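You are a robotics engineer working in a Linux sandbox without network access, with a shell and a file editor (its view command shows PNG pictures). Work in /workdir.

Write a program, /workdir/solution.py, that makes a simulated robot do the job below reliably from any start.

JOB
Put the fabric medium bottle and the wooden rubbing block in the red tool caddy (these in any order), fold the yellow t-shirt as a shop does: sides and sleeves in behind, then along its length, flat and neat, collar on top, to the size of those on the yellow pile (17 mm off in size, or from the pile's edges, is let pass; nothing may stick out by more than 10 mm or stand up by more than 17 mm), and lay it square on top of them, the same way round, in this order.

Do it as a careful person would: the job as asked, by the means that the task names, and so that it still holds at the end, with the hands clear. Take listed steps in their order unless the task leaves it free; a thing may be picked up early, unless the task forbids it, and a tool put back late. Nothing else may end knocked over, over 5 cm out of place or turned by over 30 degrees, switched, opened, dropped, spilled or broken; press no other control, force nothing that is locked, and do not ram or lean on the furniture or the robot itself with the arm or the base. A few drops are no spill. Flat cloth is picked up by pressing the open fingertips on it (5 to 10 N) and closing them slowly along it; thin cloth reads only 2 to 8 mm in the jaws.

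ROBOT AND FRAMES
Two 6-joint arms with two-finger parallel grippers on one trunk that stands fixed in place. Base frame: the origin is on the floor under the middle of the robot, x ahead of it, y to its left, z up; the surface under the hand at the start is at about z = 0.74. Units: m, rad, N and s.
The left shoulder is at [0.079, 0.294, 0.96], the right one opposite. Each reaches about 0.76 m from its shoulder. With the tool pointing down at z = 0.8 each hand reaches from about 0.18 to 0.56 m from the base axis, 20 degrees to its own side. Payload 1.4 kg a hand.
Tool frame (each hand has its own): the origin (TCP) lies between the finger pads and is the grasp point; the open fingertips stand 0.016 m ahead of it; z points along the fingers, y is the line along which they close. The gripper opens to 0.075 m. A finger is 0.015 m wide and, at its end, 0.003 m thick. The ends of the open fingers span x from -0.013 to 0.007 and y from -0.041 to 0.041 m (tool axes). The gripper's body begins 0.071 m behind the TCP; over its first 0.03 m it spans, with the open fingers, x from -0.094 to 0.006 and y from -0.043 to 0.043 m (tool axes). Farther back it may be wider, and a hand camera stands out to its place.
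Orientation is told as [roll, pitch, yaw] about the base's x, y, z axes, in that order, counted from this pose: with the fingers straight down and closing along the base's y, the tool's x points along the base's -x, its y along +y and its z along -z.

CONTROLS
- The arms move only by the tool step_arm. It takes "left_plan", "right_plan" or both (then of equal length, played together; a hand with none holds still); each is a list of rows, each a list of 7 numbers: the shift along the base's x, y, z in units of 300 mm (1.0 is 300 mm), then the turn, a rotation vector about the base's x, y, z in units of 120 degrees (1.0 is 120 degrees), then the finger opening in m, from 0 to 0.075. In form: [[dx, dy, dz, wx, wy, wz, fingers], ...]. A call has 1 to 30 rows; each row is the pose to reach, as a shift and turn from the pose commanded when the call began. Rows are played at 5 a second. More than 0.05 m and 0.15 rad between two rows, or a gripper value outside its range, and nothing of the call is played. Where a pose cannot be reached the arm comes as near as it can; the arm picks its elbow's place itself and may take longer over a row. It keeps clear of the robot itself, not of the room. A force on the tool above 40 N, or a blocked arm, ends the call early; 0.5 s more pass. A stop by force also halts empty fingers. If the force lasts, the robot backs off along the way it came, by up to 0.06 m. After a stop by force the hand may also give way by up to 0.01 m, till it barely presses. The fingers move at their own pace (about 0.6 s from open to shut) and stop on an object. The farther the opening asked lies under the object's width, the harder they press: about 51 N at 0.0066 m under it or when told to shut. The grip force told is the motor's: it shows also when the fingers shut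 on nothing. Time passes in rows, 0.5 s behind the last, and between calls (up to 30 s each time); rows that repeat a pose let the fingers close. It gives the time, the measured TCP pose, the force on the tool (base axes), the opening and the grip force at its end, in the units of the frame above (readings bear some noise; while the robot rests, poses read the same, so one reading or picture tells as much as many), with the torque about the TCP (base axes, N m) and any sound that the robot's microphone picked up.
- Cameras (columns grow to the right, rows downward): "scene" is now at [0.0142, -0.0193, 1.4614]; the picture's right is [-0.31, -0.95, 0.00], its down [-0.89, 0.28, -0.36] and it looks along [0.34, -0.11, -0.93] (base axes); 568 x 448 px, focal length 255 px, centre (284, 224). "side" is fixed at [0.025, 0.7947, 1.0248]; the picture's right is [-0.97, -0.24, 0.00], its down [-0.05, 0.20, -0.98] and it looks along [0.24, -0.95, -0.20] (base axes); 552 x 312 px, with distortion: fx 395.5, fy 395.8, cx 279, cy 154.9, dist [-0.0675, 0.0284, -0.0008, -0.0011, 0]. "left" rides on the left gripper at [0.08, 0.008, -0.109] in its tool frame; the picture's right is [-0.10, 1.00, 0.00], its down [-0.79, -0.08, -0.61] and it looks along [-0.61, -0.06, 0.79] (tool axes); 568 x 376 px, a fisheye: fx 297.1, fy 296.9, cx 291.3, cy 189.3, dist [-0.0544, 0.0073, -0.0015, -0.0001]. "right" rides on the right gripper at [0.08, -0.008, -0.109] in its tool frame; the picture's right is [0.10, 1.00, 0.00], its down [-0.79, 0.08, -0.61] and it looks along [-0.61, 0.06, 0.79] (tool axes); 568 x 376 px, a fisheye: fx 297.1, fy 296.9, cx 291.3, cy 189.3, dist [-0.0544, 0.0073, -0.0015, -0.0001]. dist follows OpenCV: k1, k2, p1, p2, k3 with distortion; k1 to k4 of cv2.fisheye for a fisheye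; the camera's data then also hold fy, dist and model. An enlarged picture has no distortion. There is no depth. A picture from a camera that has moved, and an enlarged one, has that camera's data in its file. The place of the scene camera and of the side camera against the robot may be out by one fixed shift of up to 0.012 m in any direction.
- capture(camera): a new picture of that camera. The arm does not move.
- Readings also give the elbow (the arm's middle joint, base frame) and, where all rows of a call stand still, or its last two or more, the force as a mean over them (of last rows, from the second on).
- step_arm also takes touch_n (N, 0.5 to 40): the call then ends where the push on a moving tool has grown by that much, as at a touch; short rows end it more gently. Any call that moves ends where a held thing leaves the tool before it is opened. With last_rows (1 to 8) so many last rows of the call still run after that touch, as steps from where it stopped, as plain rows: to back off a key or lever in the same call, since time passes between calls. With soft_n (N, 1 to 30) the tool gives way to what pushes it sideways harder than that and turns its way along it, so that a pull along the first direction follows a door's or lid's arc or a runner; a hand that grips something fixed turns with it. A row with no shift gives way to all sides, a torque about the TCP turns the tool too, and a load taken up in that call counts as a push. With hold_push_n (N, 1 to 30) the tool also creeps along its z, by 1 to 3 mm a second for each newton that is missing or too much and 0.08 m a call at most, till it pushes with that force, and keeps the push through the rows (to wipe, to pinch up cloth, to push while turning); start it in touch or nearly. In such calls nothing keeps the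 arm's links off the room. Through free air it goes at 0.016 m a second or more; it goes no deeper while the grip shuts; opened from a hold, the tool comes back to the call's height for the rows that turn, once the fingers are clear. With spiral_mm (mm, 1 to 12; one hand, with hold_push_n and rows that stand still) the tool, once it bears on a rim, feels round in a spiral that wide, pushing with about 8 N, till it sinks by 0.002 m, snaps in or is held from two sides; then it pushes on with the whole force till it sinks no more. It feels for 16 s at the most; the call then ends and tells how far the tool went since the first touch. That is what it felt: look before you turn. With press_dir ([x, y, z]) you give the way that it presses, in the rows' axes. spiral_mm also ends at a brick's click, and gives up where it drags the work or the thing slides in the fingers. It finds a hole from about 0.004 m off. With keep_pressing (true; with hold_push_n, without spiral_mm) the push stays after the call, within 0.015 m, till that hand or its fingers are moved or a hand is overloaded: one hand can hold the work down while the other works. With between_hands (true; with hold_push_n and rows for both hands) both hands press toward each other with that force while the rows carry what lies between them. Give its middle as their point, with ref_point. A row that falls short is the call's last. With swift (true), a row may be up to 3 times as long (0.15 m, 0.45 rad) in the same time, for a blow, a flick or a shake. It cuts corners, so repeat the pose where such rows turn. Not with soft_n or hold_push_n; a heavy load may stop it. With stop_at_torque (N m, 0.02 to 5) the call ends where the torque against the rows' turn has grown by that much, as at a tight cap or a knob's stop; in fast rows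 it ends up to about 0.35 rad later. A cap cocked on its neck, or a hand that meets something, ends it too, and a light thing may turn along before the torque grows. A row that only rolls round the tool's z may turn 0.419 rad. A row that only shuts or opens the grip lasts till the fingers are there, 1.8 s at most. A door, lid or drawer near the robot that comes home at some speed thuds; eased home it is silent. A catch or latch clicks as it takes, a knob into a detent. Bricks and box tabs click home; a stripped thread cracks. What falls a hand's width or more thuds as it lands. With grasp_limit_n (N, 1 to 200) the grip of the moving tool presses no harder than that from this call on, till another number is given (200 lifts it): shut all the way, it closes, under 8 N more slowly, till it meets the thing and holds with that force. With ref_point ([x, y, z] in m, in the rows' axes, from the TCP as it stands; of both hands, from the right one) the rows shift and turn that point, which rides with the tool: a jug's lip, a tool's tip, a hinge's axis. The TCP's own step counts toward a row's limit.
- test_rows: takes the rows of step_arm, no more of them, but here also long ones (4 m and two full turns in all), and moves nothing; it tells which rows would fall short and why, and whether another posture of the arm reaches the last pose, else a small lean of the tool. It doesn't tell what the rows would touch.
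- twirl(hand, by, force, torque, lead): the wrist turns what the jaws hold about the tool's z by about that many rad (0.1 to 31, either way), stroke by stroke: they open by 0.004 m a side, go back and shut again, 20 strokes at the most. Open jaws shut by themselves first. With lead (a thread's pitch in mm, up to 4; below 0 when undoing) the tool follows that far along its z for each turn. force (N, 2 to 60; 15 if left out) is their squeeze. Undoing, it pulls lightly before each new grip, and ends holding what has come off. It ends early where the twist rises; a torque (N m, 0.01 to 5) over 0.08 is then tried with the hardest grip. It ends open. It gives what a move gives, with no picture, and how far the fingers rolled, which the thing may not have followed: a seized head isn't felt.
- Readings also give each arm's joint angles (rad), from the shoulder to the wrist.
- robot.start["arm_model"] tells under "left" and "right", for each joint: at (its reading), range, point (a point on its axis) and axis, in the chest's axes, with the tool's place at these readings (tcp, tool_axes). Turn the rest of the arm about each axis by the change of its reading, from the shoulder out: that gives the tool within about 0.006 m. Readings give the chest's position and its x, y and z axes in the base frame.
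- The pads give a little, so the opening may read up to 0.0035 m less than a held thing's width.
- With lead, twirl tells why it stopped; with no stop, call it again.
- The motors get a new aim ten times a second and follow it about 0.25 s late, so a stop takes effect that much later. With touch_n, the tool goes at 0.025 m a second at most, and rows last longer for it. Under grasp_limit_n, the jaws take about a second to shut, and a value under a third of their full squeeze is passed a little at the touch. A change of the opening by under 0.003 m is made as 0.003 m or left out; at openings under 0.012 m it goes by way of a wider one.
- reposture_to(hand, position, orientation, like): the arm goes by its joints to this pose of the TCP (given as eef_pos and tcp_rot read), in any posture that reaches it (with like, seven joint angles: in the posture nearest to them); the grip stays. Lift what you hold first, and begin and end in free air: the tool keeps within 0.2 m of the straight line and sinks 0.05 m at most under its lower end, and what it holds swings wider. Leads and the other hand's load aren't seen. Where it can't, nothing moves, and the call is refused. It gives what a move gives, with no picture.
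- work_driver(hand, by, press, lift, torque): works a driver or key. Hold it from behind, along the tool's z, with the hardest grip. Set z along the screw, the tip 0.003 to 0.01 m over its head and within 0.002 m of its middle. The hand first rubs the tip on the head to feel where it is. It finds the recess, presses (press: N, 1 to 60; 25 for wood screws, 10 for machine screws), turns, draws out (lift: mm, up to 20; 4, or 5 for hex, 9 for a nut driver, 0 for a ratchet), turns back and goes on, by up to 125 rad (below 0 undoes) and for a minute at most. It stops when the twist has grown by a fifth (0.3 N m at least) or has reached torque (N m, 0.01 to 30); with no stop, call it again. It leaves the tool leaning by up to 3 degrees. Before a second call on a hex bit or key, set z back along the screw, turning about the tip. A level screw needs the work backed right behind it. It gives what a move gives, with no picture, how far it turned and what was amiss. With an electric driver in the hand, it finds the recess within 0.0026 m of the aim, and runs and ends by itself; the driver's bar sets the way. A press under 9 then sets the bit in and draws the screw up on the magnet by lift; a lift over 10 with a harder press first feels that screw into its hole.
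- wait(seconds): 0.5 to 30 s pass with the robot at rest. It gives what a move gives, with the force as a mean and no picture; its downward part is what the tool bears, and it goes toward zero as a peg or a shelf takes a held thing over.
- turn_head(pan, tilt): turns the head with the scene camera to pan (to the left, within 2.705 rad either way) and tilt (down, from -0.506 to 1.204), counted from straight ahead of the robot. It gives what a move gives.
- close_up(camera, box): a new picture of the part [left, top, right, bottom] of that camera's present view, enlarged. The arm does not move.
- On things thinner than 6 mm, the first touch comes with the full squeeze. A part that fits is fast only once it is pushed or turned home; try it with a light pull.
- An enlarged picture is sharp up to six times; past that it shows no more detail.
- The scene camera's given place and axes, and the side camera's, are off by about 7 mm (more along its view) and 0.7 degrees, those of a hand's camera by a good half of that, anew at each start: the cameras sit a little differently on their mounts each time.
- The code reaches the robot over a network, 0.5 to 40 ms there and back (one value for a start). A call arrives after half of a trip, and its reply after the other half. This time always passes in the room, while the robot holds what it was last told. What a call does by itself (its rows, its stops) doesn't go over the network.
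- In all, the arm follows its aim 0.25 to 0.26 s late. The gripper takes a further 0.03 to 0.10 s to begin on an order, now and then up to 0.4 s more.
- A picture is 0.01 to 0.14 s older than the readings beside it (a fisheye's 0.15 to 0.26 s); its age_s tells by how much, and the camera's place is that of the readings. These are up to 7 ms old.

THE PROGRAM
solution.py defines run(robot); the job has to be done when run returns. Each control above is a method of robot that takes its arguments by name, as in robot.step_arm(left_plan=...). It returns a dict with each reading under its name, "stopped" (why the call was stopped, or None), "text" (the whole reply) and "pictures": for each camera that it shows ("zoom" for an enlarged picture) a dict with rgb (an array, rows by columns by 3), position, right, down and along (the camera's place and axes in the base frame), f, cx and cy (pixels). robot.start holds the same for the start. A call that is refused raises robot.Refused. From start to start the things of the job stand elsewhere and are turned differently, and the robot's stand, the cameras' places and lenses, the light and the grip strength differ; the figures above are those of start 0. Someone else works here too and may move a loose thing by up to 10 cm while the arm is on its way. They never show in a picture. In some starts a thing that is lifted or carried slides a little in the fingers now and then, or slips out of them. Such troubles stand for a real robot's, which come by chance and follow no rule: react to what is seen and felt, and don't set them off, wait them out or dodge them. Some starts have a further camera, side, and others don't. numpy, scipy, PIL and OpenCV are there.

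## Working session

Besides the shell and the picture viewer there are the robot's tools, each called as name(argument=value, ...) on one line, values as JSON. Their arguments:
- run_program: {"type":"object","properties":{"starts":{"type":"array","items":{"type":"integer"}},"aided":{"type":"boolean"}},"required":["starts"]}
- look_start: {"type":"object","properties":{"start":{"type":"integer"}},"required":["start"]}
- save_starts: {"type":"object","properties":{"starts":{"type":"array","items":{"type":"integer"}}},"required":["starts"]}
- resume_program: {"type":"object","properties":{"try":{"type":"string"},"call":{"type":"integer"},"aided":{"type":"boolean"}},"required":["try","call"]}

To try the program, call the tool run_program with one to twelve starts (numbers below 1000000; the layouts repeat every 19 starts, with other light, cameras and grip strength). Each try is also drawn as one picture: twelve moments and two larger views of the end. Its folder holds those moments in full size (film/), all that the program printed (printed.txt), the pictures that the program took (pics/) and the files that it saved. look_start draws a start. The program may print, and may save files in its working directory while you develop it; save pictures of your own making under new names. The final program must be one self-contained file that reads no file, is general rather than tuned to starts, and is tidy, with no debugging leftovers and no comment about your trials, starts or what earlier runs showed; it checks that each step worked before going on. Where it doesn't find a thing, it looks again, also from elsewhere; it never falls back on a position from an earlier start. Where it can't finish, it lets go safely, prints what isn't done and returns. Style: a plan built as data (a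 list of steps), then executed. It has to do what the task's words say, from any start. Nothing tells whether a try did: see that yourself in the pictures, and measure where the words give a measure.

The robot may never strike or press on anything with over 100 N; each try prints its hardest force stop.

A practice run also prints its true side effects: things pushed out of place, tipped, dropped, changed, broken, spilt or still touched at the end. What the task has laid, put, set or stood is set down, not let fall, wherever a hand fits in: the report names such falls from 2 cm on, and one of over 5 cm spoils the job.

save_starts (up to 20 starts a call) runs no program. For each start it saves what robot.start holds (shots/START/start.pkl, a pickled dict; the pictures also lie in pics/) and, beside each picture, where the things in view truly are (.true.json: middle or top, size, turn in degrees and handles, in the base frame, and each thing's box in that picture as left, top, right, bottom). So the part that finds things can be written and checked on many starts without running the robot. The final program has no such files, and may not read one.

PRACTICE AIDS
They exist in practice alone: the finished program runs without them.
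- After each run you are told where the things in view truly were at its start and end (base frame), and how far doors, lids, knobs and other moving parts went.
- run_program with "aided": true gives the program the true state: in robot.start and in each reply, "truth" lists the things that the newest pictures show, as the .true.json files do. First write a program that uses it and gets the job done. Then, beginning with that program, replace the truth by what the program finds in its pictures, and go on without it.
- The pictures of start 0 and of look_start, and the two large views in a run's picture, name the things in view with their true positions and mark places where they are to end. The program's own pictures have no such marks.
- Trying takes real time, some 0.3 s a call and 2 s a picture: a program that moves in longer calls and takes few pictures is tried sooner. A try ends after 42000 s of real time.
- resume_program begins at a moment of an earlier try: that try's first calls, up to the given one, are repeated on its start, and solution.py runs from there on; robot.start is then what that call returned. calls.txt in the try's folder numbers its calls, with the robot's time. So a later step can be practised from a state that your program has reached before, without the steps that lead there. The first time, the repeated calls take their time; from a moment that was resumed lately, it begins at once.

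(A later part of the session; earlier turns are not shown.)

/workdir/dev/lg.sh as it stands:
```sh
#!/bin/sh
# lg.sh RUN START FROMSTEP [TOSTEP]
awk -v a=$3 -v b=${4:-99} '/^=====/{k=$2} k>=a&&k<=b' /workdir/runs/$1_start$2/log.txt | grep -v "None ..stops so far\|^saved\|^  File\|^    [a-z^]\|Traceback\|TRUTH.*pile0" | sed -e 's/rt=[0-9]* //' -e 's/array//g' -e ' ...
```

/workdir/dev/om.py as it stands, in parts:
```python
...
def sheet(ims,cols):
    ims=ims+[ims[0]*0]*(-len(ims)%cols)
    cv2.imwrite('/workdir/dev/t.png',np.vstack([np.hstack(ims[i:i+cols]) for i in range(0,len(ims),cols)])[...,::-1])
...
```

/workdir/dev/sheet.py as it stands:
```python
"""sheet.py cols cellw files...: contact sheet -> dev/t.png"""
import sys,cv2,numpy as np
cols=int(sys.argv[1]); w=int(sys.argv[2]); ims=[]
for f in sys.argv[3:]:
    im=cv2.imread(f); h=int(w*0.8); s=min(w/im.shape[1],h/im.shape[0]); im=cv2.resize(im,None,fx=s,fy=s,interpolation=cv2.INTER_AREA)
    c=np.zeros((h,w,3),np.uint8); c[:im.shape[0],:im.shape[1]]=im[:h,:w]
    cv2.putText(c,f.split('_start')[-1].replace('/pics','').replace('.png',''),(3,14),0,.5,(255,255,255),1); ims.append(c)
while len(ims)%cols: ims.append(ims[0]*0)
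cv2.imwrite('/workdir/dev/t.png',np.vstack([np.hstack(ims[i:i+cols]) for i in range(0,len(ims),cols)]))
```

View /workdir/dev/t.png

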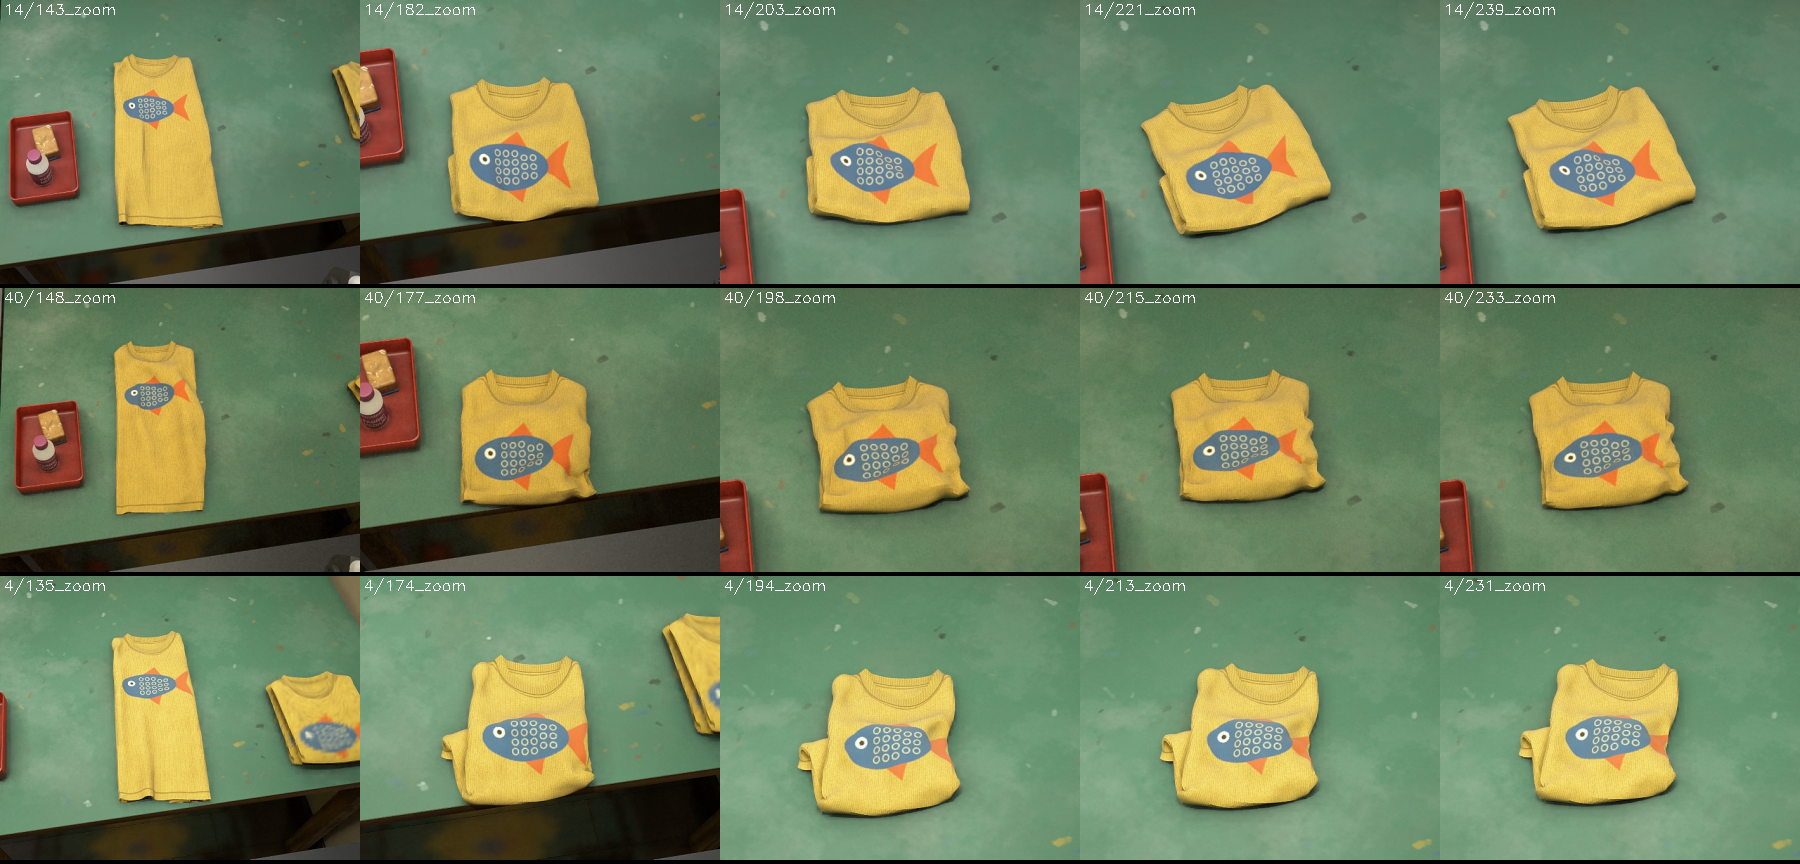

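```bash
cd /workdir; for s in 12 9 40; do echo == $s; grep -h "TRUTH done pile\|TRUTH home pile" runs/038_start$s/log.txt | cut -c1-100; W=125 dev/lg.sh 038 $s 10 10 | grep -v "reposture\|TRUTH\|close_up\|park\|HOOK\|wait" | head -17; done
```

```text
== 12
TRUTH done pile {'centre': [0.368, -0.122, 0.771], 'yaw': -88.0, 'tilt': 0}
TRUTH done pile0 {'centre': [0.378, -0.119, 0.75], 'yaw': -91.0, 'tilt': 0}
TRUTH home pile {'centre': [0.327, -0.607, 0.762], 'yaw': -100.0, 'tilt': 7}
TRUTH home pile0 {'centre': [0.333, -0.432, 0.75], 'yaw': -107.0, 'tilt': 0}
===== 10 slide the pile back to its place
#249 t=275.2 move<push_pile n=25 R p=[0.3581 0.0145 0.8609] e=[-3 0 1] lean=[91 -6 -3] F=[-7.4, -9.8, -1.1] w=0.075 g=0.0
#250 t=276.9 push_pile<return_pile n=6 R p=[0.3581 0.0125 0.7597] e=[-3 -2 4] lean=[91 -6 -2] F=[-1.2, -0.2, 2.4] w=0.075 g=0
#251 t=278.1 touch_down<push_pile n=3 R p=[0.359 0.0144 0.7532] e=[-2 0 6] lean=[91 -6 -3] F=[-1.6, -2.9, 2.7] w=0.075 g=0.1
#252 t=279.2 touch_down<push_pile n=3 R p=[0.3591 0.0149 0.7477] e=[-2 1 6] lean=[91 -6 -3] F=[-1.0, -0.8, 2.5] w=0.075 g=0.1
#253 t=280.3 touch_down<push_pile n=3 R p=[0.3593 0.0148 0.746 ] e=[-2 1 6] lean=[91 -6 -3] F=[5.1, 6.0, 8.4] w=0.075 g=0.0
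#254 t=281.4 touch_down<push_pile n=3 R p=[0.3592 0.0151 0.7463] e=[-2 1 6] lean=[91 -6 -3] F=[5.3, 7.1, 6.9] w=0.075 g=0.0
#255 t=284.2 push_pile<return_pile n=11 R p=[ 0.3534 -0.1637 0.7549] e=[-6 2 1] lean=[ 83 -20 1] F=[3.6, 4.9, -1.8] w=0.075 g
#256 t=285.3 touch_down<push_pile n=3 R p=[ 0.3534 -0.1639 0.7532] e=[-6 1 6] lean=[ 83 -20 1] F=[-3.0, -0.2, 8.7] w=0.075 g=
#257 t=286.4 touch_down<push_pile n=3 R p=[ 0.3534 -0.1639 0.7536] e=[-6 1 6] lean=[ 83 -20 1] F=[-1.7, 1.0, 6.5] w=0.075 g=0
#258 t=288.9 push_pile<return_pile n=10 R p=[ 0.3371 -0.3425 0.7628] e=[-5 2 1] lean=[ 88 -20 1] F=[3.4, 2.9, -1.8] w=0.075 g
#259 t=290.1 touch_down<push_pile n=3 R p=[ 0.3371 -0.3427 0.7616] e=[-5 2 6] lean=[ 89 -20 1] F=[-2.3, 5.4, 13.9] w=0.075 g=
#260 t=292.6 push_pile<return_pile n=10 R p=[ 0.3359 -0.5158 0.7722] e=[-2 0 3] lean=[ 90 -20 0] F=[-3.4, 3.1, 2.5] w=0.075 g
#261 t=293.3 push_pile<return_pile n=1 R p=[ 0.3456 -0.4932 0.7811] e=[ 8 -2 0] lean=[ 92 -20 0] F=[3.7, -0.5, -3.2] w=0.075 
PILE pushed Frame(origin=([ 0.3354, -0.6178]), angle=np.float64(1.3988857474546705))
PILE Frame(origin=([ 0.3112, -0.6209]), angle=np.float64(-16.087350213863047)) Frame(origin=([ 0.3357, -0.6181]), angle=np.fl
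errors {'left': ([ 8.4, -6.7, -19.1, 1.5, -0.4, -0.9, 3. , 0.5, 2.3]), 'right': ([-9.2, -7.5, 0.6, 0. , -0.3, -0. , 0.2, 0.8,
== 9
TRUTH done pile {'centre': [0.347, -0.076, 0.771], 'yaw': -95.0, 'tilt': 0}
TRUTH done pile0 {'centre': [0.358, -0.076, 0.75], 'yaw': -96.0, 'tilt': 0}
TRUTH home pile {'centre': [0.45, -0.389, 0.764], 'yaw': -68.0, 'tilt': 9}
TRUTH home pile0 {'centre': [0.406, -0.264, 0.75], 'yaw': -66.0, 'tilt': 0}
TRUTH home pile {'centre': [0.45, -0.389, 0.764], 'yaw': -68.0, 'tilt': 9}
TRUTH home pile0 {'centre': [0.444, -0.331, 0.75], 'yaw': -63.0, 'tilt': 0}
TRUTH home pile {'centre': [0.45, -0.389, 0.764], 'yaw': -68.0, 'tilt': 9}
TRUTH home pile0 {'centre': [0.52, -0.588, 0.75], 'yaw': -74.0, 'tilt': 0}
===== 10 slide the pile back to its place
#259 t=295.6 move<push_pile n=23 R p=[0.3552 0.062 0.8613] e=[-5 -1 1] lean=[86 4 -2] F=[-3.8, -3.6, 0.7] w=0.075 g=0.1
#260 t=296.3 settle<push_pile n=1 R p=[0.361 0.0661 0.8604] e=[-2 2 0] lean=[86 4 -3] F=[-8.4, -8.4, -1.5] w=0.075 g=0.2
#261 t=298.1 push_pile<return_pile n=6 R p=[0.3588 0.0639 0.7563] e=[-4 0 0] lean=[86 4 -2] F=[-0.7, 0.5, 2.9] w=0.075 g=0.1
#262 t=299.2 touch_down<push_pile n=3 R p=[0.3601 0.0668 0.7512] e=[-3 3 6] lean=[86 4 -3] F=[-0.3, 1.1, 3.6] w=0.075 g=0.0
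#263 t=300.4 touch_down<push_pile n=3 R p=[0.3603 0.0665 0.747 ] e=[-3 3 6] lean=[86 4 -3] F=[1.0, 1.7, 4.4] w=0.075 g=0.1
#264 t=301.5 touch_down<push_pile n=3 R p=[0.3604 0.0662 0.7467] e=[-3 2 6] lean=[86 4 -3] F=[2.9, 4.4, 8.1] w=0.075 g=0.0
#265 t=304.3 push_pile<return_pile n=11 R p=[ 0.3226 -0.1233 0.7571] e=[-6 -2 2] lean=[113 -20 1] F=[1.0, 5.5, 0.7] w=0.075 g
#266 t=305.4 touch_down<push_pile n=3 R p=[ 0.3233 -0.1238 0.7555] e=[-6 -2 6] lean=[114 -20 1] F=[-3.9, 3.4, 13.4] w=0.075 g
#267 t=308.2 push_pile<return_pile n=11 R p=[ 0.4102 -0.3029 0.7644] e=[-4 0 1] lean=[114 -19 0] F=[-4.2, 0.1, 1.5] w=0.075 g
#268 t=309.4 touch_down<push_pile n=3 R p=[ 0.4112 -0.3037 0.7609] e=[-3 -1 6] lean=[114 -20 0] F=[-3.3, 2.3, 10.4] w=0.0748 
#269 t=310.5 touch_down<push_pile n=3 R p=[ 0.4115 -0.3037 0.7613] e=[-3 -1 6] lean=[114 -20 0] F=[-1.9, 3.4, 5.8] w=0.075 g=
#270 t=313.3 push_pile<return_pile n=11 R p=[ 0.4913 -0.4912 0.7776] e=[ 0 -2 8] lean=[ 92 -21 -1] F=[-7.9, 1.7, 2.6] w=0.075
#271 t=314.0 push_pile<return_pile n=1 R p=[ 0.4917 -0.4686 0.785 ] e=[ 2 -5 4] lean=[ 94 -20 0] F=[6.8, -0.2, -2.8] w=0.075 
PILE pushed Frame(origin=([ 0.4936, -0.5932]), angle=np.float64(2.939382264899436))
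PILE Frame(origin=([ 0.3788, -0.2477]), angle=np.float64(20.553334471419337)) Frame(origin=([ 0.4977, -0.593 ]), angle=np.flo
#282 t=331.4 move<push_pile n=28 R p=[ 0.3265 -0.113 0.8609] e=[-5 1 1] lean=[110 -11 1] F=[-0.9, 0.1, 2.3] w=0.075 g=0.0
== 40
TRUTH done pile {'centre': [0.365, -0.176, 0.771], 'yaw': -83.0, 'tilt': 0}
TRUTH done pile0 {'centre': [0.377, -0.167, 0.75], 'yaw': -86.0, 'tilt': 0}
TRUTH home pile {'centre': [0.421, -0.504, 0.765], 'yaw': -94.0, 'tilt': 9}
TRUTH home pile0 {'centre': [0.43, -0.382, 0.75], 'yaw': -94.0, 'tilt': 0}
===== 10 slide the pile back to its place
#284 t=329.3 move<push_pile n=26 R p=[ 0.3568 -0.0333 0.8601] e=[1 3 0] lean=[ 96 -11 0] F=[-5.9, -6.7, -0.8] w=0.0746 g=0.1
#285 t=331.0 push_pile<return_pile n=6 R p=[ 0.3541 -0.0369 0.76 ] e=[-2 -1 4] lean=[ 96 -12 1] F=[0.4, -0.6, 2.4] w=0.0746 g
#286 t=332.2 touch_down<push_pile n=3 R p=[ 0.3551 -0.0352 0.7525] e=[-1 1 6] lean=[ 96 -12 0] F=[-0.8, -0.5, 3.3] w=0.0746 g
#287 t=333.3 touch_down<push_pile n=3 R p=[ 0.3551 -0.0354 0.7461] e=[-1 0 6] lean=[ 96 -12 0] F=[-1.0, -0.1, 1.9] w=0.0746 g
#288 t=334.4 touch_down<push_pile n=3 R p=[ 0.3562 -0.0369 0.7442] e=[ 0 -1 6] lean=[ 96 -12 0] F=[-5.4, -4.2, 8.1] w=0.0743 
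#289 t=335.6 touch_down<push_pile n=3 R p=[ 0.3563 -0.037 0.7446] e=[ 0 -1 6] lean=[ 96 -12 0] F=[-0.6, 0.6, 5.7] w=0.0744 g=
#290 t=338.3 push_pile<return_pile n=11 R p=[ 0.3854 -0.2114 0.7548] e=[-1 1 2] lean=[101 -19 0] F=[-3.2, -0.2, 4.4] w=0.0746
#291 t=339.5 touch_down<push_pile n=3 R p=[ 0.3859 -0.2121 0.754 ] e=[-1 0 6] lean=[101 -20 0] F=[-1.7, 3.8, 8.4] w=0.0746 g=
#292 t=342.2 push_pile<return_pile n=11 R p=[ 0.4255 -0.4109 0.7648] e=[ 3 -2 3] lean=[ 91 -20 -1] F=[4.8, 2.9, 2.3] w=0.0745
#293 t=343.4 touch_down<push_pile n=3 R p=[ 0.4252 -0.4115 0.7632] e=[ 3 -2 6] lean=[ 92 -21 0] F=[-3.0, 4.4, 13.9] w=0.0743 
#294 t=346.1 push_pile<return_pile n=11 R p=[ 0.4283 -0.5829 0.7707] e=[ 1 0 -1] lean=[ 89 -27 0] F=[-0.2, 1.3, 2.3] w=0.0745
#295 t=346.9 push_pile<return_pile n=1 R p=[ 0.4363 -0.5619 0.7802] e=[ 8 -4 -3] lean=[ 90 -28 0] F=[5.6, -2.0, -2.9] w=0.074
PILE pushed Frame(origin=([ 0.4236, -0.6848]), angle=np.float64(-0.9374823521938112))
PILE Frame(origin=([ 0.4267, -0.6294]), angle=np.float64(-6.980405182220767)) Frame(origin=([ 0.4272, -0.6849]), angle=np.flo
#304 t=364.2 move<push_pile n=27 R p=[ 0.4412 -0.4853 0.8581] e=[-6 4 -2] lean=[ 82 -10 1] F=[4.9, -2.6, -0.7] w=0.0746 g=0.1
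#305 t=364.9 settle<push_pile n=1 R p=[ 0.4517 -0.4913 0.8605] e=[1 0 1] lean=[ 82 -11 0] F=[-7.7, 2.1, 0.2] w=0.0746 g=0.0
```

```bash
cd /workdir; python3 - <<'EOF'
import glob,os,re
out=[]
for s in (12,9,40):
    d=f'/workdir/runs/038_start{s}'
    pics=sorted(f for f in glob.glob(d+'/pics/*.png') if not f.split('/')[-1].startswith('000'))
    ev=[l for l in open(d+'/log.txt') if re.search(r" (capture|close_up) \{'camera': '(\w+)'",l)]
    pics=pics[len(pics)-len(ev):]
    i=[k for k,e in enumerate(ev) if 'see_print' in e and 'return' not in e]
    k=max(k for k,e in enumerate(ev) if 'collar_miss' in e)
    out+=(pics[k+2:k+8]+[pics[-1]]*6)[:5]
os.system('python3 dev/sheet.py 5 360 '+' '.join(out))
EOF
```

```text
Traceback (most recent call last):
  File "<stdin>", line 9, in <module>
ValueError: max() iterable argument is empty
```

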